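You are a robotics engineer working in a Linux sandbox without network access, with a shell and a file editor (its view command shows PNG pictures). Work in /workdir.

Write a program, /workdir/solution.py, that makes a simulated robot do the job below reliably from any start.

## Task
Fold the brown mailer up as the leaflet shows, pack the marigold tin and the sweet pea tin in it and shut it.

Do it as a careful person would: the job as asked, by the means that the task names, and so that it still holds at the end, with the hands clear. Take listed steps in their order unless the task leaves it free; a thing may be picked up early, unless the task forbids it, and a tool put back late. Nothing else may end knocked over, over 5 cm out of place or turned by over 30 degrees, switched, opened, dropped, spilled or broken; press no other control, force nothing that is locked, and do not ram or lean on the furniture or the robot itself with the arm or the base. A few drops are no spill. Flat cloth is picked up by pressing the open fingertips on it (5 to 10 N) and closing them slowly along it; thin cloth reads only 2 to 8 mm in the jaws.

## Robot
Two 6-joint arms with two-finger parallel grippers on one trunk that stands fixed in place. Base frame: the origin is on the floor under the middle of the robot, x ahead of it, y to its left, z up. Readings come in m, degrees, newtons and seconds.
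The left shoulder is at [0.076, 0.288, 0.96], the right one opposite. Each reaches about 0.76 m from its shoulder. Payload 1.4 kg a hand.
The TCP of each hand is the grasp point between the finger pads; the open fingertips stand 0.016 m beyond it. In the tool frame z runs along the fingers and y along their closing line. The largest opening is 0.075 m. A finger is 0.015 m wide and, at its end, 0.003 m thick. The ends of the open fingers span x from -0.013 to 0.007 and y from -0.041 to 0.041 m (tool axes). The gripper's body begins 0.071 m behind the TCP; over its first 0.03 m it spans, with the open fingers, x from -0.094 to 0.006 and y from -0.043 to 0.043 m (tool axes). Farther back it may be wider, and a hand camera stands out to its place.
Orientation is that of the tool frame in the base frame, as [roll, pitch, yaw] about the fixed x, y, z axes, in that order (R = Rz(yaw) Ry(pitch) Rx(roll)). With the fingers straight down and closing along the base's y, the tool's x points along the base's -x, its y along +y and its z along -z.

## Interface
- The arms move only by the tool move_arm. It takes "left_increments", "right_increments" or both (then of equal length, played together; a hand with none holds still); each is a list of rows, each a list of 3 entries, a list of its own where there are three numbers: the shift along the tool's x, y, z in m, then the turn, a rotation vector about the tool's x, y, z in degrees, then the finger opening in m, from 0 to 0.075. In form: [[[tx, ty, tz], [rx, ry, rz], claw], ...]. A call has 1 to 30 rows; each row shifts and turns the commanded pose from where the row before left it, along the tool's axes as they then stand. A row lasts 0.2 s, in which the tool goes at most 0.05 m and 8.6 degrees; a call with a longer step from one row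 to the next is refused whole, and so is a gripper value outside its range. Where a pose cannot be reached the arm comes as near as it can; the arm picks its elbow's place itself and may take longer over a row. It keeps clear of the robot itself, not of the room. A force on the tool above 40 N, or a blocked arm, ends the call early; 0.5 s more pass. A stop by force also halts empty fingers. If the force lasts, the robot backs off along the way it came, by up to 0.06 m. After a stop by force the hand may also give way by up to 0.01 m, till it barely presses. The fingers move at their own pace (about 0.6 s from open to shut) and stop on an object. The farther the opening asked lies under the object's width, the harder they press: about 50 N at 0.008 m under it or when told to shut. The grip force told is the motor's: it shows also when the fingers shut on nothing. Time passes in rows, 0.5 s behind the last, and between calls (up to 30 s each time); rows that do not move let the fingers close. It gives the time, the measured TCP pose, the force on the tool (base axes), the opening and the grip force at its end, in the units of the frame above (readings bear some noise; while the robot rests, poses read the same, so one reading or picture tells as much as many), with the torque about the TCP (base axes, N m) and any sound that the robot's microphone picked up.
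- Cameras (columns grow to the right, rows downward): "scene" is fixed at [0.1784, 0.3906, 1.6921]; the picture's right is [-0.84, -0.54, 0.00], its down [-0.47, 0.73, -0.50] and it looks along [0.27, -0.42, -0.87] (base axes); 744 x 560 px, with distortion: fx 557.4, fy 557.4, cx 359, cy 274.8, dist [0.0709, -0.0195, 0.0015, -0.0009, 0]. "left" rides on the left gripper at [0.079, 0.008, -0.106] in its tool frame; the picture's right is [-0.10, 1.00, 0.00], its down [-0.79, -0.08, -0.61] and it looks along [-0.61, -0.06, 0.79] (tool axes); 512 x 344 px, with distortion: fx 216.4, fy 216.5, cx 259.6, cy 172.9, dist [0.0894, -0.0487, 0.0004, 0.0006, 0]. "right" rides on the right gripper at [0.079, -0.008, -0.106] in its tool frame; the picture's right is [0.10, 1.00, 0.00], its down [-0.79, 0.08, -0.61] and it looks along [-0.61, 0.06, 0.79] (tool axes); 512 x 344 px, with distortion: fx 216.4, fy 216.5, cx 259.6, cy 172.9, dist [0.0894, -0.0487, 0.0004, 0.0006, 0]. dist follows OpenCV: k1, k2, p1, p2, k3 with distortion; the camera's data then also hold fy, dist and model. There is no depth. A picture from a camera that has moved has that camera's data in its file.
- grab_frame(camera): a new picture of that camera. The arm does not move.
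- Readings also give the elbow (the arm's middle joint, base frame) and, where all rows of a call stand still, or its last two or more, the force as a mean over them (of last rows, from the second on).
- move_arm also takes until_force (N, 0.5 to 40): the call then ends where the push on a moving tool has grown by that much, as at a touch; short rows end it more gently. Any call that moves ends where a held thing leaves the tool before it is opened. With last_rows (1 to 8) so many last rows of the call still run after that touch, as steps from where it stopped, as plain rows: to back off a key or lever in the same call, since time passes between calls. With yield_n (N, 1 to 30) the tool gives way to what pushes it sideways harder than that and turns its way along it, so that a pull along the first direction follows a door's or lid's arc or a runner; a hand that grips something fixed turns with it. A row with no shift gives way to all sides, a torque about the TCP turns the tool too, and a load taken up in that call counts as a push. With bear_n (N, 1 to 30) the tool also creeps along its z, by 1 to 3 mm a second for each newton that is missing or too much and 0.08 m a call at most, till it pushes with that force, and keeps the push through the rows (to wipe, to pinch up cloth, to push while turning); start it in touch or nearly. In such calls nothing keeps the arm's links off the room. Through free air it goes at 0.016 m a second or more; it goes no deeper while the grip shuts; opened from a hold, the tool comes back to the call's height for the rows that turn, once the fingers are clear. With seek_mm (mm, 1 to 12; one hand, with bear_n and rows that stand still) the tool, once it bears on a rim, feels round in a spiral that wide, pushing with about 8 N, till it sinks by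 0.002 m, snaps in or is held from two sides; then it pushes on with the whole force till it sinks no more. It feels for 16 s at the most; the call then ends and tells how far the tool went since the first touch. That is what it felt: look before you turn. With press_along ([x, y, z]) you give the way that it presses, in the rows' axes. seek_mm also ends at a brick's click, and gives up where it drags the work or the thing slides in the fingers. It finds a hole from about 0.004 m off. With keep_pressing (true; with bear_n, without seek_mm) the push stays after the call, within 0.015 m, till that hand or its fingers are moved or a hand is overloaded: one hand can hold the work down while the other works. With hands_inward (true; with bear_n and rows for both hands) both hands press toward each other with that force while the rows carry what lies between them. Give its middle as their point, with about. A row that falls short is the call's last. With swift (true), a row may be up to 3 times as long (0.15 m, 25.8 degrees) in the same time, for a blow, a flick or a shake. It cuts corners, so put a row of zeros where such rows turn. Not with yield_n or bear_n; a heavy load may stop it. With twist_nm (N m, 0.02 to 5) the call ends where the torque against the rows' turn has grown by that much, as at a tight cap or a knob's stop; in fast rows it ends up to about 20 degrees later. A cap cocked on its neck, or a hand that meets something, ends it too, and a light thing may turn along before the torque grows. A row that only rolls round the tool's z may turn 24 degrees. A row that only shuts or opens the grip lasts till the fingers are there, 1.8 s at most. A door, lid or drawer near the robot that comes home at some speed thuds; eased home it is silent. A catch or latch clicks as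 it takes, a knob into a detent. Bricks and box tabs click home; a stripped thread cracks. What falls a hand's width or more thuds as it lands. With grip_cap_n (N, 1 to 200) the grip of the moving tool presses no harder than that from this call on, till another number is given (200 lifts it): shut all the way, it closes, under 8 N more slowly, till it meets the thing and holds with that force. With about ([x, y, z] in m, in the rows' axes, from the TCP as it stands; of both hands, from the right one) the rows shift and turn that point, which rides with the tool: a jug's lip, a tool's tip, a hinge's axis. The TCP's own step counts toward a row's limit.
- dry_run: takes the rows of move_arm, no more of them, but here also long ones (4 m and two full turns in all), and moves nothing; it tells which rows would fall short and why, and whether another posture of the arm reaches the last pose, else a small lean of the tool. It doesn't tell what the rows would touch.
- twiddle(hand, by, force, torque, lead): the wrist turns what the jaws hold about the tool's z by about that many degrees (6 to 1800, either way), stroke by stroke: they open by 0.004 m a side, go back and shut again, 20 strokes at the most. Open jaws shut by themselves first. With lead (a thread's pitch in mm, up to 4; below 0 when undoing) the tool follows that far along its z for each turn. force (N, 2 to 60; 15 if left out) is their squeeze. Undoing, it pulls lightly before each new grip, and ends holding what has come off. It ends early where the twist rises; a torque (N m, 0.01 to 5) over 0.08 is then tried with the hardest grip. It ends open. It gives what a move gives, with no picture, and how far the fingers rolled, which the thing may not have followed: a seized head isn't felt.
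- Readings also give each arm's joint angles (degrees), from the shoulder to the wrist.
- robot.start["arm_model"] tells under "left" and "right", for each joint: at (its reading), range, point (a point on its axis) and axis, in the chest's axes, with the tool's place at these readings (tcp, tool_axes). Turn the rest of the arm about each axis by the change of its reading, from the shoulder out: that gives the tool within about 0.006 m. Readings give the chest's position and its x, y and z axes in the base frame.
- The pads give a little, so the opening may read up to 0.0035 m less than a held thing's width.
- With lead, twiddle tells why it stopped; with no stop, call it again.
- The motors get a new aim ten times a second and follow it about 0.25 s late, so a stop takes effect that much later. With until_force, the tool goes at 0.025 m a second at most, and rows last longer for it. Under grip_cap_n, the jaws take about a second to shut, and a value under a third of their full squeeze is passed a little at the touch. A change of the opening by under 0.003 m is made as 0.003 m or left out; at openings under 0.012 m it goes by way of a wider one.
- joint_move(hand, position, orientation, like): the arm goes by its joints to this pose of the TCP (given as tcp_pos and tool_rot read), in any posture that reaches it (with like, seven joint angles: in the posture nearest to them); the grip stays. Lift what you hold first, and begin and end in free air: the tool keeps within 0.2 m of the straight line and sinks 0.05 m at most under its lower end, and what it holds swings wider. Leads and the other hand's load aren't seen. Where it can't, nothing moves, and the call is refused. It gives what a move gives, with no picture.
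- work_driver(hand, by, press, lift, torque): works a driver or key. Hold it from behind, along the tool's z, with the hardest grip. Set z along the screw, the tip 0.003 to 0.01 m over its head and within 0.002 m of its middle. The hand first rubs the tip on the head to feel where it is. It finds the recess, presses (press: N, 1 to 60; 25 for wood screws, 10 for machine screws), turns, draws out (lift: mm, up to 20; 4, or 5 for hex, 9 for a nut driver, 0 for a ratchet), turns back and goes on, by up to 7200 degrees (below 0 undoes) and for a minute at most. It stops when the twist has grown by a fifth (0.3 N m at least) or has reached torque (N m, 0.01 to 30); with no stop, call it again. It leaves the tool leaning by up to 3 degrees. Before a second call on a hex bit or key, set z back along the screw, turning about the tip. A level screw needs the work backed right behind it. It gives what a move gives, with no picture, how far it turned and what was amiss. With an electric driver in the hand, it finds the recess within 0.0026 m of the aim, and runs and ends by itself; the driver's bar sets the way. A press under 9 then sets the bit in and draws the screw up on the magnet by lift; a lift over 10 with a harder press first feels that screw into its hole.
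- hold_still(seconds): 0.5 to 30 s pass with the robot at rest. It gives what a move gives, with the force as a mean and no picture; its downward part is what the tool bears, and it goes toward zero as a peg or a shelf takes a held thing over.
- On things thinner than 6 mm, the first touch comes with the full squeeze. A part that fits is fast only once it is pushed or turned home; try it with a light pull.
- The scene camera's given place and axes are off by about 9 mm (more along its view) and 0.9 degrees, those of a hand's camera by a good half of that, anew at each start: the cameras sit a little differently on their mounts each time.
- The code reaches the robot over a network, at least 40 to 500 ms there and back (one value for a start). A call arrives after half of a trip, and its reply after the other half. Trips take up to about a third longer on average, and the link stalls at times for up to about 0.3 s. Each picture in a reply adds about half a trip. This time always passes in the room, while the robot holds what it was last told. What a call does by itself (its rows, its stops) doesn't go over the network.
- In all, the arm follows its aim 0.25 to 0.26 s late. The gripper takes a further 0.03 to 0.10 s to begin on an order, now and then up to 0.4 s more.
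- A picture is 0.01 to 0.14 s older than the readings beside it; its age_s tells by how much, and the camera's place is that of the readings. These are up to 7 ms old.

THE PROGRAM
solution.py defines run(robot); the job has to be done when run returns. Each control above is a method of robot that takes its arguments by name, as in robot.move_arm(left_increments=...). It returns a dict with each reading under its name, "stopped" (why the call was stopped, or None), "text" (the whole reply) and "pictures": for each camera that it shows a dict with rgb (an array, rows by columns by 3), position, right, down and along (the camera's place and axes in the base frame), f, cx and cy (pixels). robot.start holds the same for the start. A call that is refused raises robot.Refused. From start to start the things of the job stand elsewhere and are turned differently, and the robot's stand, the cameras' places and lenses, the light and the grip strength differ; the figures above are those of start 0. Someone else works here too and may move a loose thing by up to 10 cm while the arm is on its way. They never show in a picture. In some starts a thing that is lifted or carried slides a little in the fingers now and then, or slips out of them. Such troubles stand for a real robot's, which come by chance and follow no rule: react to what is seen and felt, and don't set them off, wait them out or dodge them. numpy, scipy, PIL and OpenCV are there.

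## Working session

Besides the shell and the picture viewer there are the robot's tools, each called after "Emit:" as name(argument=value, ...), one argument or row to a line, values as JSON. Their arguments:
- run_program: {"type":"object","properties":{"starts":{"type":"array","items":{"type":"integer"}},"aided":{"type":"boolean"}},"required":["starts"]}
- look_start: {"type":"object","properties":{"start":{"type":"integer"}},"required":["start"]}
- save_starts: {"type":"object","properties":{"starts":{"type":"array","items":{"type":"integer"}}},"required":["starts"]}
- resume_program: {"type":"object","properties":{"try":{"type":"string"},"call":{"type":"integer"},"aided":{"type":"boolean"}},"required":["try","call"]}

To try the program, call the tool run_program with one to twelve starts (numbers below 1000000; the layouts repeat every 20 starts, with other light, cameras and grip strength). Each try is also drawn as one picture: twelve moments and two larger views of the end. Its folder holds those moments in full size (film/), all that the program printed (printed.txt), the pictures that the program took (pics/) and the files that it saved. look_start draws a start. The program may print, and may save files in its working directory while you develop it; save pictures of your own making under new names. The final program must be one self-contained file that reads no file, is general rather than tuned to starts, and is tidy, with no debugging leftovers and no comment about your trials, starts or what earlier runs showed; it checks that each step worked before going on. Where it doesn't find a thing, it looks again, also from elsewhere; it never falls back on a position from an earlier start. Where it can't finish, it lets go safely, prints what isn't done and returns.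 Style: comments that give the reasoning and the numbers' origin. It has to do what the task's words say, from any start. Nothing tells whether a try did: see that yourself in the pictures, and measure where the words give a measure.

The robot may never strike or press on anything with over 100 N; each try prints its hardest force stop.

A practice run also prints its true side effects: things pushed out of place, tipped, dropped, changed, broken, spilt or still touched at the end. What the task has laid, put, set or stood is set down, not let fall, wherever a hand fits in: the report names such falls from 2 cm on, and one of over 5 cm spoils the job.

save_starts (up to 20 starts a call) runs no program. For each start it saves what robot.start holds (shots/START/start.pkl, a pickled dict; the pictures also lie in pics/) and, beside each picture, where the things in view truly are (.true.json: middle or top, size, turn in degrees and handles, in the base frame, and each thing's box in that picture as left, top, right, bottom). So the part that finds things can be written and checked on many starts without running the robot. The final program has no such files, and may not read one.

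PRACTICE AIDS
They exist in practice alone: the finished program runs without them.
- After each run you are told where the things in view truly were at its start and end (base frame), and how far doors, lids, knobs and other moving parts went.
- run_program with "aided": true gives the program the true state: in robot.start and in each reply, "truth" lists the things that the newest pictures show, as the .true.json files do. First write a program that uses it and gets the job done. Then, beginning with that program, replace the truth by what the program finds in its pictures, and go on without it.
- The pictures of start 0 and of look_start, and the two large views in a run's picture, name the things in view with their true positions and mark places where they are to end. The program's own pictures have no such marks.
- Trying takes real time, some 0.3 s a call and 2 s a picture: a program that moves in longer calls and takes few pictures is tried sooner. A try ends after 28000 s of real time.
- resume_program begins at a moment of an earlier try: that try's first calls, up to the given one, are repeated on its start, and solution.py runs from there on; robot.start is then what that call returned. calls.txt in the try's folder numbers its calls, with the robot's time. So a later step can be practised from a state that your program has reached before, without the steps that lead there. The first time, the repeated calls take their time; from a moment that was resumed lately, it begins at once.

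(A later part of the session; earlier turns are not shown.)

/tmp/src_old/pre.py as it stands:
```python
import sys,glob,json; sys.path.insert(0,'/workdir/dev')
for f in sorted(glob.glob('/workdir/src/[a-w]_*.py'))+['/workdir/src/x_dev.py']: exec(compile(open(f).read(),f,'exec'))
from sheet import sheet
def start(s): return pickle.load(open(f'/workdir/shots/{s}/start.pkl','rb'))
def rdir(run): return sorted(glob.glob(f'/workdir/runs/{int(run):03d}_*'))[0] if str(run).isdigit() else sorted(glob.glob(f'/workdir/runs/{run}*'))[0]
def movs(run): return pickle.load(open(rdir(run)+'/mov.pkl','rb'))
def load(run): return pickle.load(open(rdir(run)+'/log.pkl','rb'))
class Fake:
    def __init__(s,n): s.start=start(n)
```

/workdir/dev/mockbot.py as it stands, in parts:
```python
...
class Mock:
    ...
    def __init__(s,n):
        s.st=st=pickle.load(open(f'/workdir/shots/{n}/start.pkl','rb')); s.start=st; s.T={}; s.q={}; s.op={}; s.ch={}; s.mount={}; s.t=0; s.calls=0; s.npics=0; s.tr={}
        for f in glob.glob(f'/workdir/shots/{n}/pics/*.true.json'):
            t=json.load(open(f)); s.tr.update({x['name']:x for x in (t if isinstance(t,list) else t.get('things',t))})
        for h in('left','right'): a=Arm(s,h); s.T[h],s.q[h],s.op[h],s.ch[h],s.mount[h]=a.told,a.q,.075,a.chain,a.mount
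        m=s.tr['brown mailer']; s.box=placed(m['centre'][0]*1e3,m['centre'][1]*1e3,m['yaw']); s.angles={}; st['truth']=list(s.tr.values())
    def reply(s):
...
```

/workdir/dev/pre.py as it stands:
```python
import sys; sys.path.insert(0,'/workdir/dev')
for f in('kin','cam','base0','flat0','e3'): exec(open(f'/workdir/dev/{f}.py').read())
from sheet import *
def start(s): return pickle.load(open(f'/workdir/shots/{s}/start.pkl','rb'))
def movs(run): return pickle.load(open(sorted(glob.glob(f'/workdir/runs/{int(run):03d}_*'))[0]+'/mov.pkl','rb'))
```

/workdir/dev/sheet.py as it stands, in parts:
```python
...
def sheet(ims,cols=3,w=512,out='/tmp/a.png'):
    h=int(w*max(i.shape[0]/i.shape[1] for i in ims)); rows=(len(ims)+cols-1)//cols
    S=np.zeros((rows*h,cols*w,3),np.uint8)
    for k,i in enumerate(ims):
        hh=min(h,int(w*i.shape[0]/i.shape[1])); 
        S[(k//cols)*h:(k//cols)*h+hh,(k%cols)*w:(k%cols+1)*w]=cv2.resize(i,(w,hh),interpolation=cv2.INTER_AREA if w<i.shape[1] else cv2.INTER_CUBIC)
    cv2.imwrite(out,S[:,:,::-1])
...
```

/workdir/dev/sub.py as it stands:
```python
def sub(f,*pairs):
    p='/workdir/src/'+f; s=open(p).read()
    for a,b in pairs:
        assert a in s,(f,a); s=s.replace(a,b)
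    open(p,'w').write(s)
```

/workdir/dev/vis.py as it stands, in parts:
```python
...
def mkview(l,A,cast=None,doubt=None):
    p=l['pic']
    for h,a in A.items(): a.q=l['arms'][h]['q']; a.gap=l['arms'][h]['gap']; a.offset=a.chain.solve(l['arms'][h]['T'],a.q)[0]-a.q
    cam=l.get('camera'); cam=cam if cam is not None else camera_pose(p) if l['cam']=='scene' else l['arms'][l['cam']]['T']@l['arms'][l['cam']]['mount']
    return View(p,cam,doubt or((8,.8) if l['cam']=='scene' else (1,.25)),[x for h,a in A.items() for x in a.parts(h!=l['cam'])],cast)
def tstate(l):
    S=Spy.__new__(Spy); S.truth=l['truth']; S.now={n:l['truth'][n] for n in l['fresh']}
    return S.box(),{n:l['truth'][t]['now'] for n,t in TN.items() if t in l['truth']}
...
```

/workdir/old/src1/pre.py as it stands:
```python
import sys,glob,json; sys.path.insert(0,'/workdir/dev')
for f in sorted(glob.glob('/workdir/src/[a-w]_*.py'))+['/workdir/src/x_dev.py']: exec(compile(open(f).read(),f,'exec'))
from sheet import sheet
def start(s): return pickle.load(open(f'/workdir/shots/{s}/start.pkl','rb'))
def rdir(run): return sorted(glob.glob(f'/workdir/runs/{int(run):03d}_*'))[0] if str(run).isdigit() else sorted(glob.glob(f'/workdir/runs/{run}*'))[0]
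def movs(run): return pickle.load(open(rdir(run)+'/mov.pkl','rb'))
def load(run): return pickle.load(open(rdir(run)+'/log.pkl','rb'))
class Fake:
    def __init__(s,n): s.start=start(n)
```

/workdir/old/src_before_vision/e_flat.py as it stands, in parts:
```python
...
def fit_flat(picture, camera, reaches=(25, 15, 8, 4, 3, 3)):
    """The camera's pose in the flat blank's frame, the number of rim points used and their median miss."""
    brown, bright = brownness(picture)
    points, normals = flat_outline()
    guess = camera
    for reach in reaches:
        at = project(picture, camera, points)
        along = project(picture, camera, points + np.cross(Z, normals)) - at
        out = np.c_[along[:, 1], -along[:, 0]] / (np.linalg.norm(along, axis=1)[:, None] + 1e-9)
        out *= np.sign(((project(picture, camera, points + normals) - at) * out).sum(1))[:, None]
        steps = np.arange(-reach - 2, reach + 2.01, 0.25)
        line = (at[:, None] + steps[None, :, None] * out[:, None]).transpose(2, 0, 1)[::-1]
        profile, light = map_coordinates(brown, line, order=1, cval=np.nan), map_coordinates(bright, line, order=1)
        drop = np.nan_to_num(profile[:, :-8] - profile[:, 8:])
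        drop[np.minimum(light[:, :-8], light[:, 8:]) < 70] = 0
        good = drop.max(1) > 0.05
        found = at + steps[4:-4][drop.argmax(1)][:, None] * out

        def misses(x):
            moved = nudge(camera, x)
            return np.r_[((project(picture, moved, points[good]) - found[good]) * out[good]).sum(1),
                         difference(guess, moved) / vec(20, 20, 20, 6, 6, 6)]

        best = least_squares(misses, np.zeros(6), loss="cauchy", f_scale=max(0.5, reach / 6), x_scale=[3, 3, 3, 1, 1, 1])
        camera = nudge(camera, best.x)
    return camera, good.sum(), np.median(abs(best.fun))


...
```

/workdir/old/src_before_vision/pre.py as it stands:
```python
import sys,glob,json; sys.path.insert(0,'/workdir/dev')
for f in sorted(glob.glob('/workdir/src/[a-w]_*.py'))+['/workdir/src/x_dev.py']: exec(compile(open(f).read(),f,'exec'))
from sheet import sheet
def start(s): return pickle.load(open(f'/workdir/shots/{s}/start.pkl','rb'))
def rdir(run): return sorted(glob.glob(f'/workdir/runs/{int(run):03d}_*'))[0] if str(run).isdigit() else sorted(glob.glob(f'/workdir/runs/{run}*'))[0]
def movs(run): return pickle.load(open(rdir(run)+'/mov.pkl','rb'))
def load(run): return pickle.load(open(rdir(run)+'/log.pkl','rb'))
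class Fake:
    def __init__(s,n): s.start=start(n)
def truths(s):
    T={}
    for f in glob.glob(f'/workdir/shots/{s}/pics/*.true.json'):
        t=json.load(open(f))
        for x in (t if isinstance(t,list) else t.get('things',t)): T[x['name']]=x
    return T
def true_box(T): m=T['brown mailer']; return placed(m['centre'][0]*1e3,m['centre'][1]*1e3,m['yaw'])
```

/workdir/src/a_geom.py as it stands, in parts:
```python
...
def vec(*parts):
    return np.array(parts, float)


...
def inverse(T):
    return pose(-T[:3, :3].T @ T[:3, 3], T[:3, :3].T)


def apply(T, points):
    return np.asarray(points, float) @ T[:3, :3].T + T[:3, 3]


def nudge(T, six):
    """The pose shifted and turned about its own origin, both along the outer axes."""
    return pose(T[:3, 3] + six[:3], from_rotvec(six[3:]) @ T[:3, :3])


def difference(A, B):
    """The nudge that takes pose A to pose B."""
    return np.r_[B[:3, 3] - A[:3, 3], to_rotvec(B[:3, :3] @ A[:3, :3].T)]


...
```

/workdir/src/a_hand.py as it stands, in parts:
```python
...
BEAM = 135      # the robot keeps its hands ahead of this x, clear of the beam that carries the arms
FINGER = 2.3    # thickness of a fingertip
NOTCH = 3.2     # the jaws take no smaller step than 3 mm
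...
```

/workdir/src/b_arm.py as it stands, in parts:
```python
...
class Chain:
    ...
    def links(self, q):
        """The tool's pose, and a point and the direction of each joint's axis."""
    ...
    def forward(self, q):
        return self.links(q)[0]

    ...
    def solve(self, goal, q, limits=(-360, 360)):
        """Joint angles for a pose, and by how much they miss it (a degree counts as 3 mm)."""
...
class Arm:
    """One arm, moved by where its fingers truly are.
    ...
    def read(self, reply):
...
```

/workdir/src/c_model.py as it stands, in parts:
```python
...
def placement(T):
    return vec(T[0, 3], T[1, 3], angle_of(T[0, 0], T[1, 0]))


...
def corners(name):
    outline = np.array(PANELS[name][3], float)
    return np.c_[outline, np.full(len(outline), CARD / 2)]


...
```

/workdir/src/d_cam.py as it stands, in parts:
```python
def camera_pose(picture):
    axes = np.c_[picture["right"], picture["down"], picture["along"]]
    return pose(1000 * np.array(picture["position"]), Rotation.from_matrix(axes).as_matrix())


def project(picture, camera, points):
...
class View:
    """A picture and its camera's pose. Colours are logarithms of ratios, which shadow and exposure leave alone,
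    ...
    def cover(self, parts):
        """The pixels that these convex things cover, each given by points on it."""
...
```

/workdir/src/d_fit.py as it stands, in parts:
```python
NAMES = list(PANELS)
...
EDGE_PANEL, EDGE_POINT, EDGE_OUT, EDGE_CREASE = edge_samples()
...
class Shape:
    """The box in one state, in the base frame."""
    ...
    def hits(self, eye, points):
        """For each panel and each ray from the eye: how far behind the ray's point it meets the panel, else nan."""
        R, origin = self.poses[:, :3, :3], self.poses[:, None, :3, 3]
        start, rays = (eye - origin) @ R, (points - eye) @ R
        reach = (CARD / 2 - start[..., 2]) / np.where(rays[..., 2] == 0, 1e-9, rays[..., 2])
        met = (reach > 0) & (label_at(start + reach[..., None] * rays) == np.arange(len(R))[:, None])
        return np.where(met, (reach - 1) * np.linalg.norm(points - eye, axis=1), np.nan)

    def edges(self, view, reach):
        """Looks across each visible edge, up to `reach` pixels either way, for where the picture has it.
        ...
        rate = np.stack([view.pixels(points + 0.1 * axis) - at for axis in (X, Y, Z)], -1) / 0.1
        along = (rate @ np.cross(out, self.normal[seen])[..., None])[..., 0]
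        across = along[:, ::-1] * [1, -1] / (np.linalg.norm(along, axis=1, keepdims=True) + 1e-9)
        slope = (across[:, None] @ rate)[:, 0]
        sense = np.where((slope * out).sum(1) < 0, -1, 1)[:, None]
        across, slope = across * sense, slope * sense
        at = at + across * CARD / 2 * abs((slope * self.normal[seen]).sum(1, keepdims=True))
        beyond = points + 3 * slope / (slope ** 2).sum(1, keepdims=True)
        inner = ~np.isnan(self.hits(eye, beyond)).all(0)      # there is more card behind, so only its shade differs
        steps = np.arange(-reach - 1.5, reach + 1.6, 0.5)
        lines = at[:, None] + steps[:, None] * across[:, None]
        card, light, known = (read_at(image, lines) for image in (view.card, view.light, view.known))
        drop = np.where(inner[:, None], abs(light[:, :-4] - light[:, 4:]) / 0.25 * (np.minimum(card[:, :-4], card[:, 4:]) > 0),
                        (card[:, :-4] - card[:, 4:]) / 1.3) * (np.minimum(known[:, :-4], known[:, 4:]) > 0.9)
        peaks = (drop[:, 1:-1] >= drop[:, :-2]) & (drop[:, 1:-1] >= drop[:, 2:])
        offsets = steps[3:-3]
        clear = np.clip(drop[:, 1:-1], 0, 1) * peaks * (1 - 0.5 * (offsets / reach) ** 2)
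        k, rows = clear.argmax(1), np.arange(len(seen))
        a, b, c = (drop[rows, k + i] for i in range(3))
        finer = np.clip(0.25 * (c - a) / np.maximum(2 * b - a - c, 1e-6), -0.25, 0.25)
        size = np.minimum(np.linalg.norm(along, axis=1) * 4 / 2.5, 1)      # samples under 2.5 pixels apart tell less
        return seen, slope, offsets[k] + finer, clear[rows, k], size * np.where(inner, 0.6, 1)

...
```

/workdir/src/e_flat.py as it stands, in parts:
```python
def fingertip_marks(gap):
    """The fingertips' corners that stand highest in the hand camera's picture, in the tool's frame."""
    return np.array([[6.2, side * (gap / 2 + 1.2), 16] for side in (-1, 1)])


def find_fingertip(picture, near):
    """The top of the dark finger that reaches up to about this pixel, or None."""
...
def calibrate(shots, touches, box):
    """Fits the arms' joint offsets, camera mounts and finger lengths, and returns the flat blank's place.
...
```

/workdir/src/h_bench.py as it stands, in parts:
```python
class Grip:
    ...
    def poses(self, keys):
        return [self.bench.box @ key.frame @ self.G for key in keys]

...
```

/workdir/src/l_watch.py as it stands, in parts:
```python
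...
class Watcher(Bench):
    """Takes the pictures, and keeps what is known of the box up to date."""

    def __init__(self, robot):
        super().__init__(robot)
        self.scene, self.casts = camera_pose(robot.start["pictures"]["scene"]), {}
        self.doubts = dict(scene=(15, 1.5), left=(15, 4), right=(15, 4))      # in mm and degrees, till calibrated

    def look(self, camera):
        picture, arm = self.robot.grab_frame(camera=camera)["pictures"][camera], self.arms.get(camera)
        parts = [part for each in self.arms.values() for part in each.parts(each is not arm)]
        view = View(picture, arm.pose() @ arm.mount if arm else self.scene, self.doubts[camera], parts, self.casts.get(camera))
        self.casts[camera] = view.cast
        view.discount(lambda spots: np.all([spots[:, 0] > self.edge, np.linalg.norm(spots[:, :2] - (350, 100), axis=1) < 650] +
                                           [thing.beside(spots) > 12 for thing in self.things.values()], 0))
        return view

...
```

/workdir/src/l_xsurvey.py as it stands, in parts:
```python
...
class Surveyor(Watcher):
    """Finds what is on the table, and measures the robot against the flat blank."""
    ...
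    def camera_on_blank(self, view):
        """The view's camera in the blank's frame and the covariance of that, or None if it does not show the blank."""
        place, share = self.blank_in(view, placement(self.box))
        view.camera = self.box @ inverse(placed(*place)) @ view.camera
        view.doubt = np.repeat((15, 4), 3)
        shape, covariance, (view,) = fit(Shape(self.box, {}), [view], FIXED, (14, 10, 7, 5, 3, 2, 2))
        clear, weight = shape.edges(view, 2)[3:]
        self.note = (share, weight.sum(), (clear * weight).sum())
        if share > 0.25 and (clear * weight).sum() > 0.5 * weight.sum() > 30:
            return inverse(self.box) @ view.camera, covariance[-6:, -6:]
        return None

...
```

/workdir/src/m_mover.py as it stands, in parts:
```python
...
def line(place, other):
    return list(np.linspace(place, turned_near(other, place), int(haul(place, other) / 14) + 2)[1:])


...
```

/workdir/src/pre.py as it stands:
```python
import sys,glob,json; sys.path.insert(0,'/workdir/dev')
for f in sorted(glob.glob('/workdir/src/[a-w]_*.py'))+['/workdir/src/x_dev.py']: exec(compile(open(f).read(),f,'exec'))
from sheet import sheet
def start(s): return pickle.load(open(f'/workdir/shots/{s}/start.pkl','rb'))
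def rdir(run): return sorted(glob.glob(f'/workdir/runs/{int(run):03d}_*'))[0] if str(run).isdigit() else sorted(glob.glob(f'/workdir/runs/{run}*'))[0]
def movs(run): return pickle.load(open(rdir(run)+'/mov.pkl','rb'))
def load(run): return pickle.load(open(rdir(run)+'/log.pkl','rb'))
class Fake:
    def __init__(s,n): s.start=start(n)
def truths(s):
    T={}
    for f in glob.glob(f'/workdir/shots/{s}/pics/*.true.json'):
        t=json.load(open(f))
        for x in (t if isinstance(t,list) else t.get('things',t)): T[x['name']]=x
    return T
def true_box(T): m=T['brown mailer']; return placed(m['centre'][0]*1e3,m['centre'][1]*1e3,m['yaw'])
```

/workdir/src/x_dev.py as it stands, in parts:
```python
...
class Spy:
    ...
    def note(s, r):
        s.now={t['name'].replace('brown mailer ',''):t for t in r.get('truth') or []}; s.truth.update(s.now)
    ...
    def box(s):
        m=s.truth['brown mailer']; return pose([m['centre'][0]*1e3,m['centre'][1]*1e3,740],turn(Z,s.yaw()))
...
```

View /tmp/a.png

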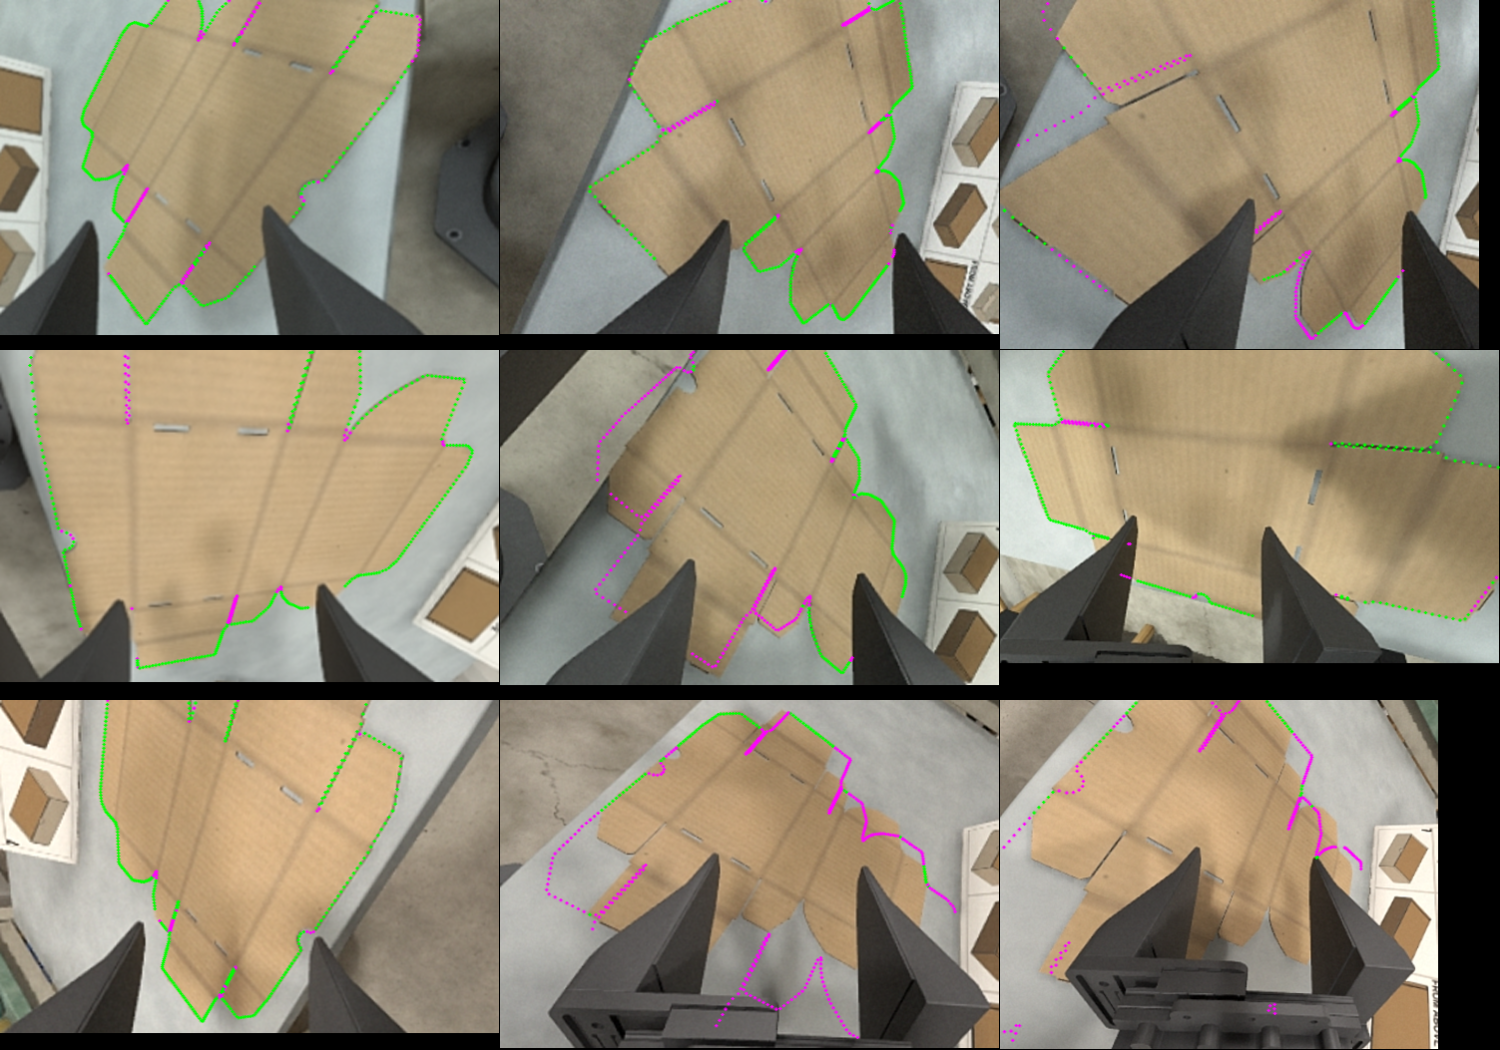

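```bash
cd /workdir; python3 - <<'E'
exec(open('/workdir/dev/sub.py').read())
sub('d_fit.py',("        return seen, slope, offsets[k] + finer, clear[rows, k], size * np.where(inner, 0.6, 1)","""        judged = known[:, [len(steps) // 2 - 4, len(steps) // 2 + 4]].min(1) > 0.5
        # Shades differ all over the card, so an inner edge is only told from its neighbours at close range.
        return seen, slope, offsets[k] + finer, clear[rows, k], size * judged * np.where(inner, 0.6 * (reach < 7), 1)"""),
("        inner = ~np.isnan(self.hits(eye, beyond)).all(0)      # there is more card behind, so only its shade differs\n","""        behind = self.hits(eye, beyond)
        inner = ~np.isnan(behind).all(0)      # there is more card behind, so only its shade differs
        slit = ((abs(behind) < 4) & (abs(self.poses[:, :3, 2] @ self.normal[seen].T) > 0.98)).any(0)
"""),("        judged = known[:, [len(steps) // 2 - 4, len(steps) // 2 + 4]].min(1) > 0.5","        judged = (known[:, [len(steps) // 2 - 4, len(steps) // 2 + 4]].min(1) > 0.5) & ~slit"))
sub('l_xsurvey.py',('(14, 10, 7, 5, 3, 2, 2)','(30, 30, 24, 18, 14, 10, 7, 5, 3, 2, 2)'),('> 0.5 * weight.sum() > 30','> 0.65 * weight.sum() > 30'))
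sub('l_watch.py',("        parts = [part","        if arm:     # the picture comes with a fresher reading of the arm's pose\n            arm.q = arm.chain.solve(camera_pose(picture) @ inverse(arm.given_mount), arm.q)[0]\n        parts = [BEAM_POINTS] + [part"))
sub('a_hand.py',('FINGER = 2.3','BEAM_POINTS = np.array(list(product(np.linspace(-100, BEAM, 8), np.linspace(-420, 420, 22), (860, 905))))\nFINGER = 2.3'))
sub('../dev/vis.py',("[x for h,a in A.items()","[BEAM_POINTS]+[x for h,a in A.items()"))
E
cat > /tmp/v6.py <<'E'
exec(open('/workdir/dev/vis.py').read())
for s in(3,9,19):
    L=load(f'071_start{s}'); F=Fake(s); A={h:Arm(F,h) for h in('left','right')}; casts={}; B=Surveyor(F); out=[]; shots=[]
    for i,l in enumerate(L):
        l['camera']=camera_pose(l['pic']); v=mkview(l,A,casts.get(l['cam'])); casts[l['cam']]=v.cast
        if l['tag']=='things': continue
        B.box=tstate(l)[0]; r=B.camera_on_blank(v); out.append('%s%.1f/%.2f%s'%(l['cam'][0],B.note[0],B.note[2]/max(B.note[1],1),'' if r else '!'))
        if r and l['cam']!='scene':
            a=B.arms[l['cam']]; q=a.chain.solve(camera_pose(l['pic'])@inverse(a.given_mount),l['arms'][l['cam']]['q'])[0]; marks=fingertip_marks(l['arms'][l['cam']]['gap']); px=[find_fingertip(l['pic'],n) for n in project(l['pic'],a.given_mount,marks)]; f=[p is not None for p in px]
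            shots.append((a,q,r[0],np.linalg.inv(np.linalg.cholesky(r[1]+np.diag(np.repeat((1,.3),3)**2))),marks[f],np.reshape(list(compress(px,f)),(-1,2)),l['pic']))
    print(s,*out); box=calibrate(shots,[],B.box); print(placement(box),placement(B.box))
    for a in B.arms.values():
        d=np.array([difference(a.chain.forward(x[1]+a.offset)@a.mount,box@x[2]) for x in shots if x[0] is a]); print(a.offset,difference(a.given_mount,a.mount),np.round(np.sqrt((d**2).mean(0)),2).tolist(),sum(len(x[4]) for x in shots if x[0] is a))
ims=[]
for s,i in((1,0),(1,1),(9,0),(7,None),(10,None),(18,None)):
    F=Fake(s); A={h:Arm(F,h) for h in('left','right')}
    v=mkview(load(f'071_start{s}')[i],A) if i is not None else View(F.start['pictures']['scene'],camera_pose(F.start['pictures']['scene']),(1,1),[BEAM_POINTS])
    im=v.picture['rgb'].copy(); m=v.cover([BEAM_POINTS]); im[cv2.morphologyEx(m.astype(np.uint8),cv2.MORPH_GRADIENT,np.ones((2,2)))>0]=(255,255,0); ims.append(im)
sheet(ims,3,440)
E
python3 /tmp/v6.py
```

```text
3 s0.8/0.74 l0.4/0.60! s0.8/0.76 l0.5/0.61! l0.7/0.65! l0.7/0.66 l0.6/0.63! l0.6/0.67 l0.6/0.63! l0.6/0.64! l0.7/0.64! s0.7/0.79 r0.6/0.73 r0.6/0.73 r0.6/0.75 r0.6/0.73 r0.6/0.74 r0.6/0.74 r0.6/0.74 r0.6/0.74 s0.6/0.78
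[ 393.6  166.9 -120. ] [ 391.   160.  -121.2]
[-2.1 -0.4  0.1  1.2 -1.9 -0. ] [-3.3 -0.5  6.5 -0.1  0.3 -0.1] [1.35, 0.79, 0.87, 0.07, 0.1, 0.09] 4
[ 0.9 -0.5 -0.  -1.   0.2 -0.6] [ 1.8  2.6  9.1 -0.2  0.1  0. ] [0.59, 0.17, 0.55, 0.05, 0.04, 0.08] 16
9 s0.6/0.67 l0.5/0.69 s0.6/0.65! l0.6/0.67 l0.6/0.67 l0.6/0.68 l0.4/0.62! l0.4/0.69 l0.5/0.69 l0.5/0.68 l0.4/0.62! s0.6/0.59! r0.5/0.71 r0.6/0.72 r0.5/0.72 r0.6/0.72 r0.6/0.71 r0.5/0.72 r0.5/0.66 r0.5/0.68 s0.3/0.74
[305.1 168.1 -94. ] [310.  165.  -94.6]
[-2.1  0.1 -0.2  2.2 -2.2 -0.9] [-2.1  2.4 -4.2 -0.  -0.3 -0.2] [1.52, 1.11, 0.56, 0.17, 0.23, 0.17] 14
[ 0.   0.2  0.4 -0.2 -1.2 -4.9] [ 4.1  3.1 -2.8  0.  -0.6 -0.2] [0.33, 1.12, 1.44, 0.55, 0.14, 0.12] 16
19 s0.8/0.83 l0.7/0.68 s0.8/0.83 l0.8/0.71 l0.8/0.70 l0.6/0.66 l0.7/0.72 l0.7/0.56! l0.8/0.67 l0.8/0.68 l0.7/0.71 s0.7/0.83 r0.8/0.75 r0.6/0.78 r0.6/0.73 r0.6/0.72 r0.6/0.73 r0.6/0.74 r0.6/0.73 r0.6/0.73 s0.6/0.79
[461.  236.5 -92. ] [475.  219.  -94.6]
[-2.4 -0.2  0.9  3.5  1.2  2. ] [-2.9 -0.5  4.4 -0.1  0.5  0. ] [1.97, 1.42, 1.29, 0.47, 0.44, 0.23] 15
[ 1.2 -0.2  0.3 -0.2 -1.   2.2] [ 1.8  5.  -1.   0.2  0.1 -0.2] [1.5, 0.83, 2.34, 0.12, 0.21, 0.11] 16
```

View /tmp/a.png

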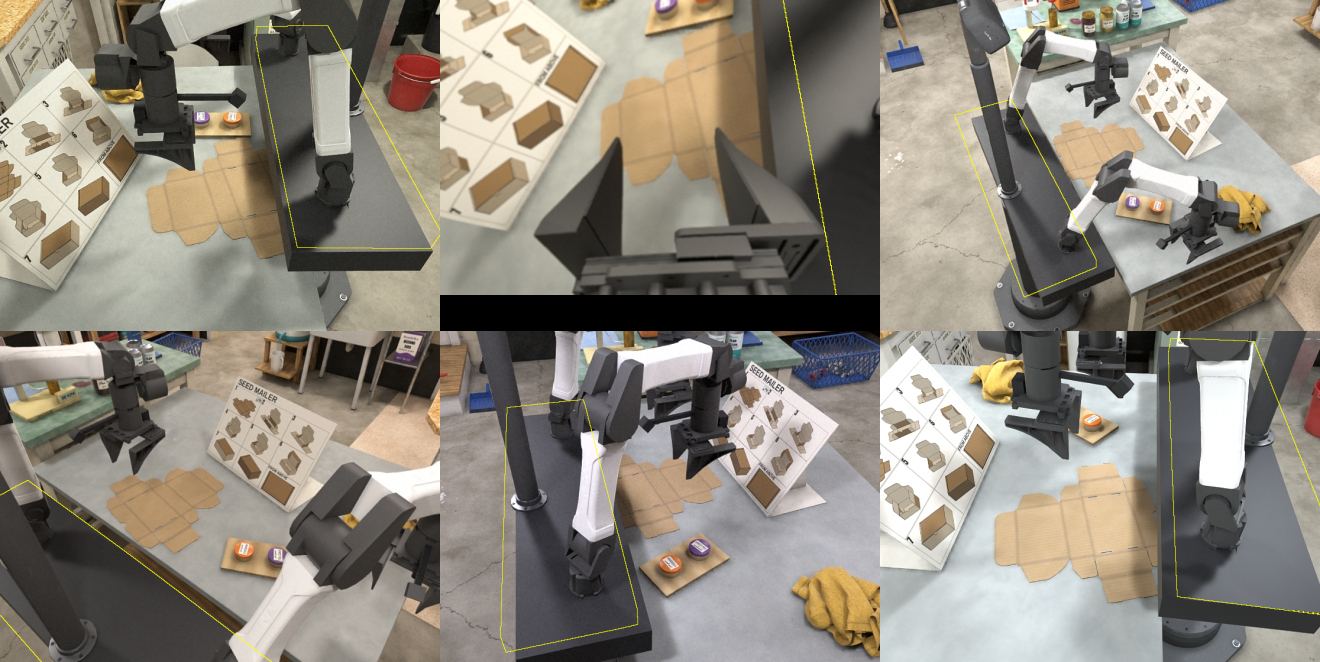

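```bash
cd /workdir; cat > /tmp/v7.py <<'E'
exec(open('/workdir/dev/vis.py').read())
obs=[(1,(0,1,2),(285,250)),(1,(0,1,3),(287,270)),(1,(4,1,2),(432,252)),(10,(0,-1,2),(211,300)),(10,(0,-1,3),(212,321)),(18,(0,1,2),(278,266)),(18,(0,1,3),(281,285)),(9,(0,-1,2),(233,267)),(9,(4,-1,2),(150,297))]
def res(x):
    o=[]
    for s,(i,sg,k),px in obs:
        p=start(s)['pictures']['scene']; o+=list(project(p,camera_pose(p),vec(x[i],sg*x[1],x[k]))-np.array(px)*744/440)
    return o
r=least_squares(res,[150,450,900,860,-80]); print(r.x,np.round(r.fun))
L=load('071_start1'); print([l['cam'][0] for l in L]); ims=[start(1)['pictures']['left']['rgb'],L[1]['pic']['rgb'],L[3]['pic']['rgb'],start(3)['pictures']['left']['rgb'],load('071_start3')[3]['pic']['rgb'],load('071_start3')[13]['pic']['rgb']]
sheet([i[60:230,130:380] for i in ims],3,400)
E
python3 /tmp/v7.py
```

```text
[159.5 441.3 877.7 817.  -86.4] [  3.   3.  -8.   1.  -0.   1.   3.  -9.   1. -12.   8.   6.  -5.   8. -13.  -1.   0.   2.]
['s', 'l', 's', 'l', 's', 'r', 's', 'r', 's']
```

View /tmp/a.png

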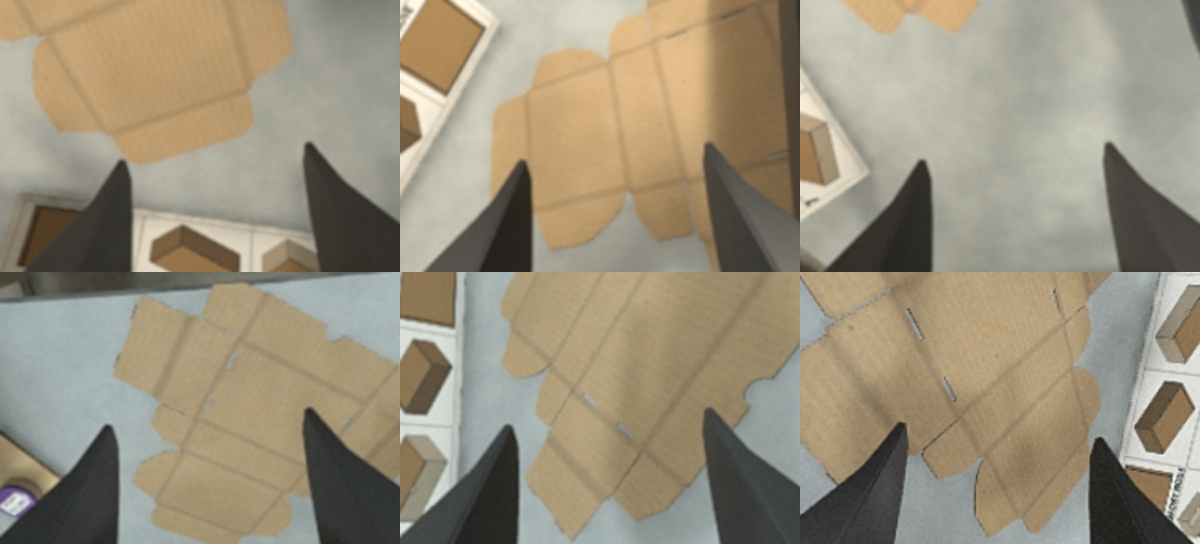

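```bash
cd /workdir; grep -l -i "itself\|trunk\|body" runs/*/printed.txt | head; for f in $(grep -l -i "itself\|trunk\|body" runs/*/printed.txt | head -4); do echo $f; grep -i "itself\|trunk\|body" $f | cut -c1-260 | head -6; done; grep -l dry_run runs/*/calls.txt | tr '\n' ' '
```

```text
runs/021_start17/printed.txt
runs/050_start17/printed.txt
runs/051_start17/printed.txt
runs/060_start17/printed.txt
runs/021_start17/printed.txt
<run_path>.Trouble: the right arm stopped: ["row 19 (row 19: the arm would meet the robot's body; short by 0.024 m and 4.0 degrees)"]
runs/050_start17/printed.txt
<run_path>.Trouble: the right arm stopped: ["row 3 (row 3: the arm would meet the robot's body; short by 0.007 m and 0.0 degrees)"]
runs/051_start17/printed.txt
<run_path>.Trouble: the right arm stopped: ["row 2 (row 2: the arm would meet the robot's body; short by 0.004 m and 0.0 degrees)"]
runs/060_start17/printed.txt
<run_path>.Trouble: the left arm stopped: row 4 (row 4: the arm would meet the robot's body; short by 0.005 m and 1.0 degrees)
runs/002_start5/calls.txt runs/015_start17/calls.txt 
```

```bash
cd /workdir; python3 - <<'E'
exec(open('/workdir/dev/sub.py').read())
sub('a_hand.py',('np.linspace(-100, BEAM, 8), np.linspace(-420, 420, 22), (860, 905)','np.linspace(-90, 165, 8), np.linspace(-450, 450, 22), (815, 885)'))
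sub('d_fit.py',("steps = np.arange(-reach - 1.5, reach + 1.6, 0.5)","steps = np.arange(-reach - 2, reach + 2.1, 0.5)"),
("""        drop = np.where(inner[:, None], abs(light[:, :-4] - light[:, 4:]) / 0.25 * (np.minimum(card[:, :-4], card[:, 4:]) > 0),
                        (card[:, :-4] - card[:, 4:]) / 1.3) * (np.minimum(known[:, :-4], known[:, 4:]) > 0.9)""",
"""        drop = np.where(inner[:, None], abs(light[:, 1:-5] - light[:, 5:-1]) / 0.22 * (np.minimum(card[:, :-6], card[:, 6:]) > 0),
                        (card[:, :-6] - card[:, 6:]) / 1.3) * (np.minimum(known[:, :-6], known[:, 6:]) > 0.9)"""),("steps[3:-3]","steps[4:-4]"))
sub('l_xsurvey.py',('> 0.65 * weight.sum() > 30','> 0.6 * weight.sum() > 30'))
E
cat > /tmp/v8.py <<'E'
exec(open('/workdir/dev/vis.py').read())
D={}
for s in(3,9,19):
    L=load(f'071_start{s}'); M=movs(f'071_start{s}'); F=Fake(s); A={h:Arm(F,h) for h in('left','right')}; casts={}; B=Surveyor(F); out=[]; shots=[]
    for i,l in enumerate(L):
        l['camera']=camera_pose(l['pic']); v=mkview(l,A,casts.get(l['cam'])); casts[l['cam']]=v.cast
        if l['tag']=='things': continue
        B.box=tstate(l)[0]; r=B.camera_on_blank(v); out.append('%s%.2f%s'%(l['cam'][0],B.note[2]/max(B.note[1],1),'' if r else '!'))
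        if r and l['cam']!='scene':
            a=B.arms[l['cam']]; q=a.chain.solve(camera_pose(l['pic'])@inverse(a.given_mount),l['arms'][l['cam']]['q'])[0]; marks=fingertip_marks(l['arms'][l['cam']]['gap']); px=[find_fingertip(l['pic'],n) for n in project(l['pic'],a.given_mount,marks)]; f=[p is not None for p in px]
            way=[m for m in M if m['n']<l['n']][-1]['way'][l['cam']]
            shots.append((l['cam'],q,B.box@r[0],np.linalg.inv(np.linalg.cholesky(r[1]+np.diag(np.repeat((.7,.15),3)**2))),marks[f],np.reshape(list(compress(px,f)),(-1,2)),{k:v for k,v in l['pic'].items() if k!='rgb'},way))
    print(s,*out); D[s]=shots
pickle.dump(D,open('/tmp/shots.pkl','wb'))
E
python3 /tmp/v8.py; cat > /tmp/v9.py <<'E'
exec(open('/workdir/dev/vis.py').read()); D=pickle.load(open('/tmp/shots.pkl','rb'))
def grav(a,q):
    T,P,Ax=a.chain.links(q); c=apply(T,(-30,0,-130)); return np.array([-np.cross(ax,c-p)[2] for p,ax in zip(P,Ax)])/vec(400,400,300,100,100,100)
for model in('plain','grav','lash','both'):
  for s,shots in D.items():
    F=Fake(s)
    for h in('left','right'):
        a=Arm(F,h); S=[x for x in shots if x[0]==h]; G=[grav(a,x[1]) for x in S]
        def res(x,raw=False):
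            m=nudge(a.given_mount,x[6:12]); o=[x[:12]/vec(2,2,2,3,3,3,4,4,4,.7,.7,.7),x[12:18]/(1.5 if model in('grav','both') else 1e-4),x[18:24]/(.5 if model in('lash','both') else 1e-4)]; d=[]
            for sh,g in zip(S,G):
                d.append(difference(a.chain.forward(sh[1]+x[:6]+x[12:18]*g+x[18:24]*sh[7])@m,sh[2])); o+=[sh[3]@d[-1],(project(sh[6],m,sh[4])-sh[5]).ravel()/1.5]
            return np.array(d) if raw else np.concatenate(o)
        r=least_squares(res,np.zeros(24)); print(model,s,h[0],len(S),'%.0f'%(2*r.cost),np.round(np.sqrt((res(r.x,True)**2).mean(0)),2).tolist(),*([r.x[:6]] if model in('plain','both') else []),*([r.x[12:18]] if model in('grav','both') else []),*([np.round(r.x[18:24],2).tolist()] if model in('lash','both') else []))
E
python3 /tmp/v9.py
```

```text
3 s0.91 l0.80 s0.91 l0.82 l0.87 l0.89 l0.87 l0.91 l0.87 l0.88 l0.86 s0.93 r0.89 r0.89 r0.89 r0.88 r0.88 r0.88 r0.88 r0.88 s0.92
9 s0.87 l0.88 s0.83 l0.90 l0.87 l0.86 l0.84 l0.91 l0.90 l0.88 l0.83 s0.76 r0.89 r0.89 r0.89 r0.89 r0.88 r0.88 r0.84 r0.87 s0.93
19 s0.95 l0.86 s0.95 l0.90 l0.89 l0.84 l0.92 l0.68 l0.86 l0.86 l0.91 s0.95 r0.91 r0.96 r0.90 r0.90 r0.90 r0.91 r0.90 r0.90 s0.92
plain 3 l 9 154 [3.16, 3.17, 1.86, 0.65, 0.49, 0.27] [-1.5 -0.  -0.   0.8 -2.5  0.3]
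plain 3 r 8 27 [0.27, 0.53, 1.45, 0.05, 0.04, 0.08] [ 0.7 -1.4  1.8 -1.7  0.1  0.2]
plain 9 l 9 291 [3.85, 2.53, 1.56, 0.34, 0.18, 0.25] [-1.8  0.7 -1.5  2.7 -2.2 -0.9]
plain 9 r 8 67 [0.45, 1.18, 1.7, 0.32, 0.08, 0.15] [-0.6  0.5  0.3  0.1 -1.1 -4.7]
plain 19 l 9 989 [8.02, 6.93, 4.23, 0.66, 0.42, 0.43] [-0.   1.8 -3.6  5.7  1.1  2.3]
plain 19 r 8 410 [2.24, 0.66, 2.97, 0.14, 0.31, 0.16] [-0.7 -1.5  2.7 -1.2 -0.7  2.6]
grav 3 l 9 116 [2.96, 3.07, 1.9, 0.56, 0.49, 0.3] [-0.   0.3 -0.9  0.8 -1.5  0.5]
grav 3 r 8 20 [0.2, 0.54, 1.04, 0.11, 0.1, 0.08] [ 0.   1.  -0.7 -0.3 -0.  -0. ]
grav 9 l 9 257 [3.49, 2.51, 1.66, 0.35, 0.26, 0.3] [ 0.  -0.9  0.   0.3 -1.3 -0.1]
grav 9 r 8 40 [0.46, 1.42, 0.63, 0.18, 0.12, 0.09] [-0.   1.4 -0.1  1.3 -1.2  1.5]
grav 19 l 9 632 [7.97, 6.62, 3.99, 0.57, 0.79, 0.69] [-0.  -0.9 -2.4  1.1 -4.3 -0.1]
grav 19 r 8 393 [1.93, 0.99, 2.76, 0.19, 0.3, 0.14] [ 0.  -2.6  0.7 -1.3  1.2  1.5]
lash 3 l 9 133 [3.25, 3.07, 1.72, 0.57, 0.48, 0.36] [-0.06, -0.01, 0.01, -0.05, 0.25, -0.05]
lash 3 r 8 17 [0.2, 0.51, 0.87, 0.15, 0.08, 0.06] [0.02, 0.09, -0.05, 0.04, -0.02, 0.07]
lash 9 l 9 218 [3.47, 2.72, 1.49, 0.33, 0.22, 0.3] [-0.25, -0.13, 0.13, 0.0, 0.19, -0.26]
lash 9 r 8 27 [0.53, 1.06, 0.22, 0.13, 0.09, 0.14] [-0.04, 0.72, 0.36, -0.28, 0.23, -0.13]
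lash 19 l 9 480 [6.4, 6.7, 4.0, 0.83, 0.71, 0.92] [-0.8, -0.12, 0.59, -0.16, -0.0, 0.91]
lash 19 r 8 350 [1.51, 1.58, 1.06, 0.21, 0.08, 0.04] [0.15, 0.03, -0.65, 0.06, 0.52, -0.24]
both 3 l 9 108 [3.09, 2.99, 1.99, 0.54, 0.47, 0.34] [-1.4  0.1  0.7  0.9 -2.5  0.1] [-0.   0.  -1.3  1.1 -0.9 -0. ] [-0.03, -0.08, -0.09, 0.13, 0.2, -0.05]
both 3 r 8 17 [0.2, 0.52, 0.87, 0.15, 0.08, 0.06] [ 1.  -1.4  1.4 -1.3  0.6  0.4] [ 0.  -0.5  0.6 -0.2 -0.1 -0. ] [0.02, 0.13, -0.08, 0.04, -0.02, 0.07]
both 9 l 9 208 [3.35, 2.67, 1.74, 0.34, 0.26, 0.32] [-1.7  1.5 -1.5  2.5 -2.2 -1. ] [ 0.  -0.8 -0.2  0.3 -0.9 -1.5] [-0.25, -0.11, 0.1, 0.1, 0.1, -0.28]
both 9 r 8 21 [0.43, 0.78, 0.14, 0.09, 0.06, 0.13] [-0.6  0.1  0.1  0.5 -0.8 -5.1] [-0.  -0.3 -0.2  1.3 -0.3  1.4] [-0.08, 0.85, 0.44, 0.12, 0.09, 0.04]
both 19 l 9 373 [6.52, 5.94, 4.89, 0.82, 0.75, 0.91] [-0.1  1.2 -3.4  6.4  1.3  2.3] [ 0.   1.4 -2.4  1.7 -3.4  0.6] [-0.83, -0.13, 0.78, 0.36, -0.52, 0.84]
both 19 r 8 331 [1.08, 1.1, 0.84, 0.11, 0.1, 0.07] [-0.7 -0.8  3.5 -2.3 -1.1  2.3] [-0.  -1.4  1.8 -1.   3.4  0.4] [0.22, -0.06, -0.59, 0.06, 0.77, 0.0]
```

```bash
cd /workdir; cat > /tmp/v9.py <<'E'
exec(open('/workdir/dev/vis.py').read()); D=pickle.load(open('/tmp/shots.pkl','rb'))
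def grav(a,q):
    T,P,Ax=a.chain.links(q); c=apply(T,(-30,0,-130)); return np.array([-np.cross(ax,c-p)[2] for p,ax in zip(P,Ax)])/vec(400,400,300,100,100,100)
for model in('plain','all'):
  for s,shots in D.items():
    F=Fake(s)
    for h in('left',):
        a=Arm(F,h); S=[x for x in shots if x[0]==h]; G=[grav(a,x[1]) for x in S]
        def res(x,raw=False):
            m=nudge(a.given_mount,x[6:12]); o=[x[:12]/vec(2,2,2,3,3,3,4,4,4,.7,.7,.7),x[12:18]/(1.5 if model in('all',) else 1e-4),x[18:24]/(.5 if model in('all',) else 1e-4),x[24:]/vec(10,10,1e-4,1e-4,1e-4,2)]; d=[]
            for sh,g in zip(S,G):
                d.append(difference(a.chain.forward(sh[1]+x[:6]+x[12:18]*g+x[18:24]*sh[7])@m,nudge(np.eye(4),x[24:])@sh[2])); o+=[sh[3]@d[-1],(project(sh[6],m,sh[4])-sh[5]).ravel()/1.5]
            return np.array(d) if raw else np.concatenate(o)
        r=least_squares(res,np.zeros(30),loss='soft_l1',f_scale=2); print(model,s,h[0],len(S),'%.0f'%(2*r.cost),r.x[:12],r.x[24:])
        if model=='plain':
            for d,sh in zip(res(r.x,True),S): print('   ',d,np.round(sh[1]),np.round(np.sqrt(np.diag(np.linalg.inv(sh[3].T@sh[3]))),1)[[0,1,2]])
        else: print(r.x[12:18],np.round(r.x[18:24],2).tolist())
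E
python3 /tmp/v9.py
```

```text
plain 3 l 9 111 [-0.6 -0.1  0.2  0.7 -2.5  0.4 -3.1 -0.5  5.2 -0.2  0.6  0.3] [-4.9 -2.2 -0.  -0.   0.  -0.5]
    [-0.1  0.4  0.7  0.  -0.7 -0.3] [-56.  27. 126.  76.  46.  14.] [1.9 2.  1.9]
    [ 0.5  2.2  1.5 -0.8  0.1 -0.1] [-35.   7. 151.  17.  34.  56.] [1.4 1.8 1.1]
    [-1.   1.4  0.4 -0.3  0.  -0.1] [ 18. -34. 153.  23.  85. -88.] [1.9 2.2 2.1]
    [-3.8 -0.6 -2.3  0.6 -0.5 -0.1] [ 30.  11. 134.  12. 111.  88.] [1.6 1.7 1.6]
    [-0.3  0.3 -1.   0.5 -0.  -0. ] [ 52.  32. 112.  36. 121. -94.] [1.5 1.3 0.8]
    [-1.2 -3.   1.1  0.4 -0.   0.1] [  9.  29. 106.  33.  65. -16.] [3.  2.8 1.7]
    [ 6.6 -2.4  0.6  0.2  0.8  0.4] [ 4. 55. 70. 72. 70. 67.] [1.9 1.7 0.8]
    [ 2.2 -7.3  0.7  1.2 -0.2 -0.3] [ 30.  51.  66.  76.  89. -87.] [2.7 2.8 1. ]
    [ 0.8 -3.2 -4.1  0.9 -0.7  0.4] [ 36.  50.  67.  74. 118.  78.] [0.8 1.1 1.1]
plain 9 l 9 97 [-1.4  0.1 -0.   1.9 -2.3 -0.8 -2.3  2.6 -4.7  0.1 -0.2 -0.3] [-7. -1.  0. -0.  0.  0.]
    [ 1.2 -1.7  0.7  0.5 -0.5 -0.2] [-57.  27. 126.  75.  46.  14.] [1.3 1.5 1.8]
    [-2.2 -0.4  0.9  0.  -0.2  0.2] [-29.  -5. 147.  37.  43.  97.] [1.4 1.6 1.2]
    [-1.   0.9  0.3 -0.1  0.2  0.2] [ 15. -37. 148.  42.  81. -64.] [1.4 1.6 1.6]
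    [-0.6 -1.4 -0.5  0.3  0.   0. ] [ 35.  -3. 150.  10. 112.  95.] [0.9 1.6 1. ]
    [-1.1 -0.1 -1.9  0.2 -0.2  0.4] [ 59.  24. 125.  37. 118. -86.] [1.5 1.3 0.8]
    [-1.7 -1.4  1.   0.3 -0.  -0. ] [ 10.  16. 128.  25.  66. -15.] [1.2 1.2 1. ]
    [ 0.  -0.4  0.2  0.1  0.  -0. ] [ 24.  17. 121.  39.  99.  91.] [1.  1.5 0.9]
    [ 2.4  0.8 -0.3 -0.  -0.1 -0.2] [-14.  38. 109.  58.  55.  75.] [1.1 1.4 0.9]
    [ 3.3 -3.5 -0.3  0.7  0.1 -0.2] [ 25.  44.  84.  74.  77. -97.] [1.9 2.3 1. ]
plain 19 l 9 95 [-1.2 -0.4  1.1  3.4  1.1  2.  -2.8 -0.5  4.4 -0.1  0.5  0.1] [-11.2  -1.5  -0.   -0.    0.    1.3]
    [-2.1  0.3  0.2  0.  -0.7 -0. ] [-56.  28. 125.  76.  46.  14.] [1.5 3.4 2.1]
    [-0.7 -1.6  0.4  0.8 -0.4 -0.2] [ 52.  11. 145.   1. 142. -66.] [0.8 1.8 1. ]
    [ 0.9  2.4  0.6 -0.6 -0.   0.4] [-38.  14. 153. -10.  29.  97.] [1.  1.6 1.3]
    [-0.3  0.7 -0.5  0.  -0.5  0.3] [ 32.  62.  55.  69. 115. -52.] [1.3 1.5 0.8]
    [-4.7 -2.1 -3.4  0.8 -0.8  0. ] [  8.  26. 108.  29.  95.  99.] [2.4 1.5 1.7]
    [-12.7  -3.4  -5.9  -0.8  -1.    1.4] [   3.    2.  143.   -3.   72. -101.] [7.3 5.2 4.6]
    [ 0.7 -0.6 -0.5 -0.1 -0.1 -0.1] [-21.  60.  65.  71.  47.  64.] [1.2 1.3 0.9]
    [ 0.9 -0.7 -0.4 -0.1 -0.1 -0.2] [-21.  60.  65.  71.  47.  65.] [1.2 1.3 0.9]
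    [-0.3  1.5 -0.7 -0.2  0.2  0.1] [  2.  42.  82.  52.  64. -84.] [1.2 1.2 0.9]
all 3 l 9 82 [-0.7 -0.   0.7  0.9 -2.5  0.3 -3.1 -1.   5.7 -0.4  0.5  0.1] [-3.  -2.7 -0.  -0.   0.  -0.4]
[ 0.   0.1 -1.4  1.  -1.1  0.1] [-0.06, -0.06, -0.03, 0.1, 0.15, -0.04]
all 9 l 9 69 [-1.3 -0.4 -0.   2.1 -2.3 -0.7 -2.6  2.7 -4.5  0.1 -0.1 -0.4] [-6.7 -1.6 -0.  -0.   0.   0.1]
[ 0.   0.6 -0.1  0.6  0.1 -0.3] [-0.1, 0.02, 0.05, -0.0, 0.02, -0.2]
all 19 l 9 65 [-1.1 -0.3  0.8  3.8  1.2  2.  -3.  -0.4  5.3 -0.1  0.3  0.1] [-9.2 -1.6 -0.   0.   0.   1.2]
[-0.   0.4 -0.7  0.1 -1.5 -1.3] [-0.16, -0.04, 0.04, -0.14, -0.01, 0.06]
```

```bash
cd /workdir; cat > /tmp/v10.py <<'E'
exec(open('/workdir/dev/vis.py').read())
print({tuple(truths(s)['brown mailer']['size']) for s in range(20)})
acc=[[] for _ in EDGE_POINT]
for s in(3,9,19):
    L=load(f'071_start{s}'); F=Fake(s); A={h:Arm(F,h) for h in('left','right')}; casts={}; B=Surveyor(F); bias={}
    for i,l in enumerate(L):
        l['camera']=camera_pose(l['pic']); v=mkview(l,A,casts.get(l['cam'])); casts[l['cam']]=v.cast
        if l['tag']=='things': continue
        B.box=tstate(l)[0]; r=B.camera_on_blank(v)
        if not r or B.note[2]<.8*B.note[1]: continue
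        v.camera=B.box@r[0]; S=Shape(B.box,{}); seen,slope,miss,clear,w=S.edges(v,4); idx=np.nonzero(S.used)[0][seen]; k=(slope*S.out[seen]).sum(1); ok=(clear>.5)&(w>.3)&(k>.45)
        for j,m in zip(idx[ok],(miss/k)[ok]): acc[j].append(m)
        bias.setdefault(l['cam'],[]).append(np.mean(miss[ok]))
    print(s,{k:round(float(np.mean(b)),2) for k,b in bias.items()})
im=np.full((1130,1230,3),255,np.uint8); P=lambda p:(int(615+3*p[0]),int(800-3*p[1]))
for n in NAMES: cv2.polylines(im,[np.array([P(p) for p in corners(n)])],True,(170,170,170),1)
for j,a in enumerate(acc):
    if len(a)>2: m=np.median(a); cv2.line(im,P(EDGE_POINT[j]),P(EDGE_POINT[j]+EDGE_OUT[j]*m*5),(0,0,255) if m>0 else (255,0,0),2)
cv2.line(im,(20,20),(35,20),(0,0,0),2); cv2.imwrite('/tmp/a.png',im)
E
python3 /tmp/v10.py
```

```text
{(0.171, 0.107, 0.002)}
3 {'scene': -0.1, 'left': -0.19, 'right': -0.15}
9 {'scene': nan, 'left': -0.13, 'right': -0.11}
19 {'scene': -0.12, 'left': -0.21, 'right': -0.28}
numpy/_core/fromnumeric.py:3860: RuntimeWarning: Mean of empty slice.
  return _methods._mean(a, axis=axis, dtype=dtype,
numpy/_core/_methods.py:144: RuntimeWarning: invalid value encountered in scalar divide
  ret = ret.dtype.type(ret / rcount)
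```

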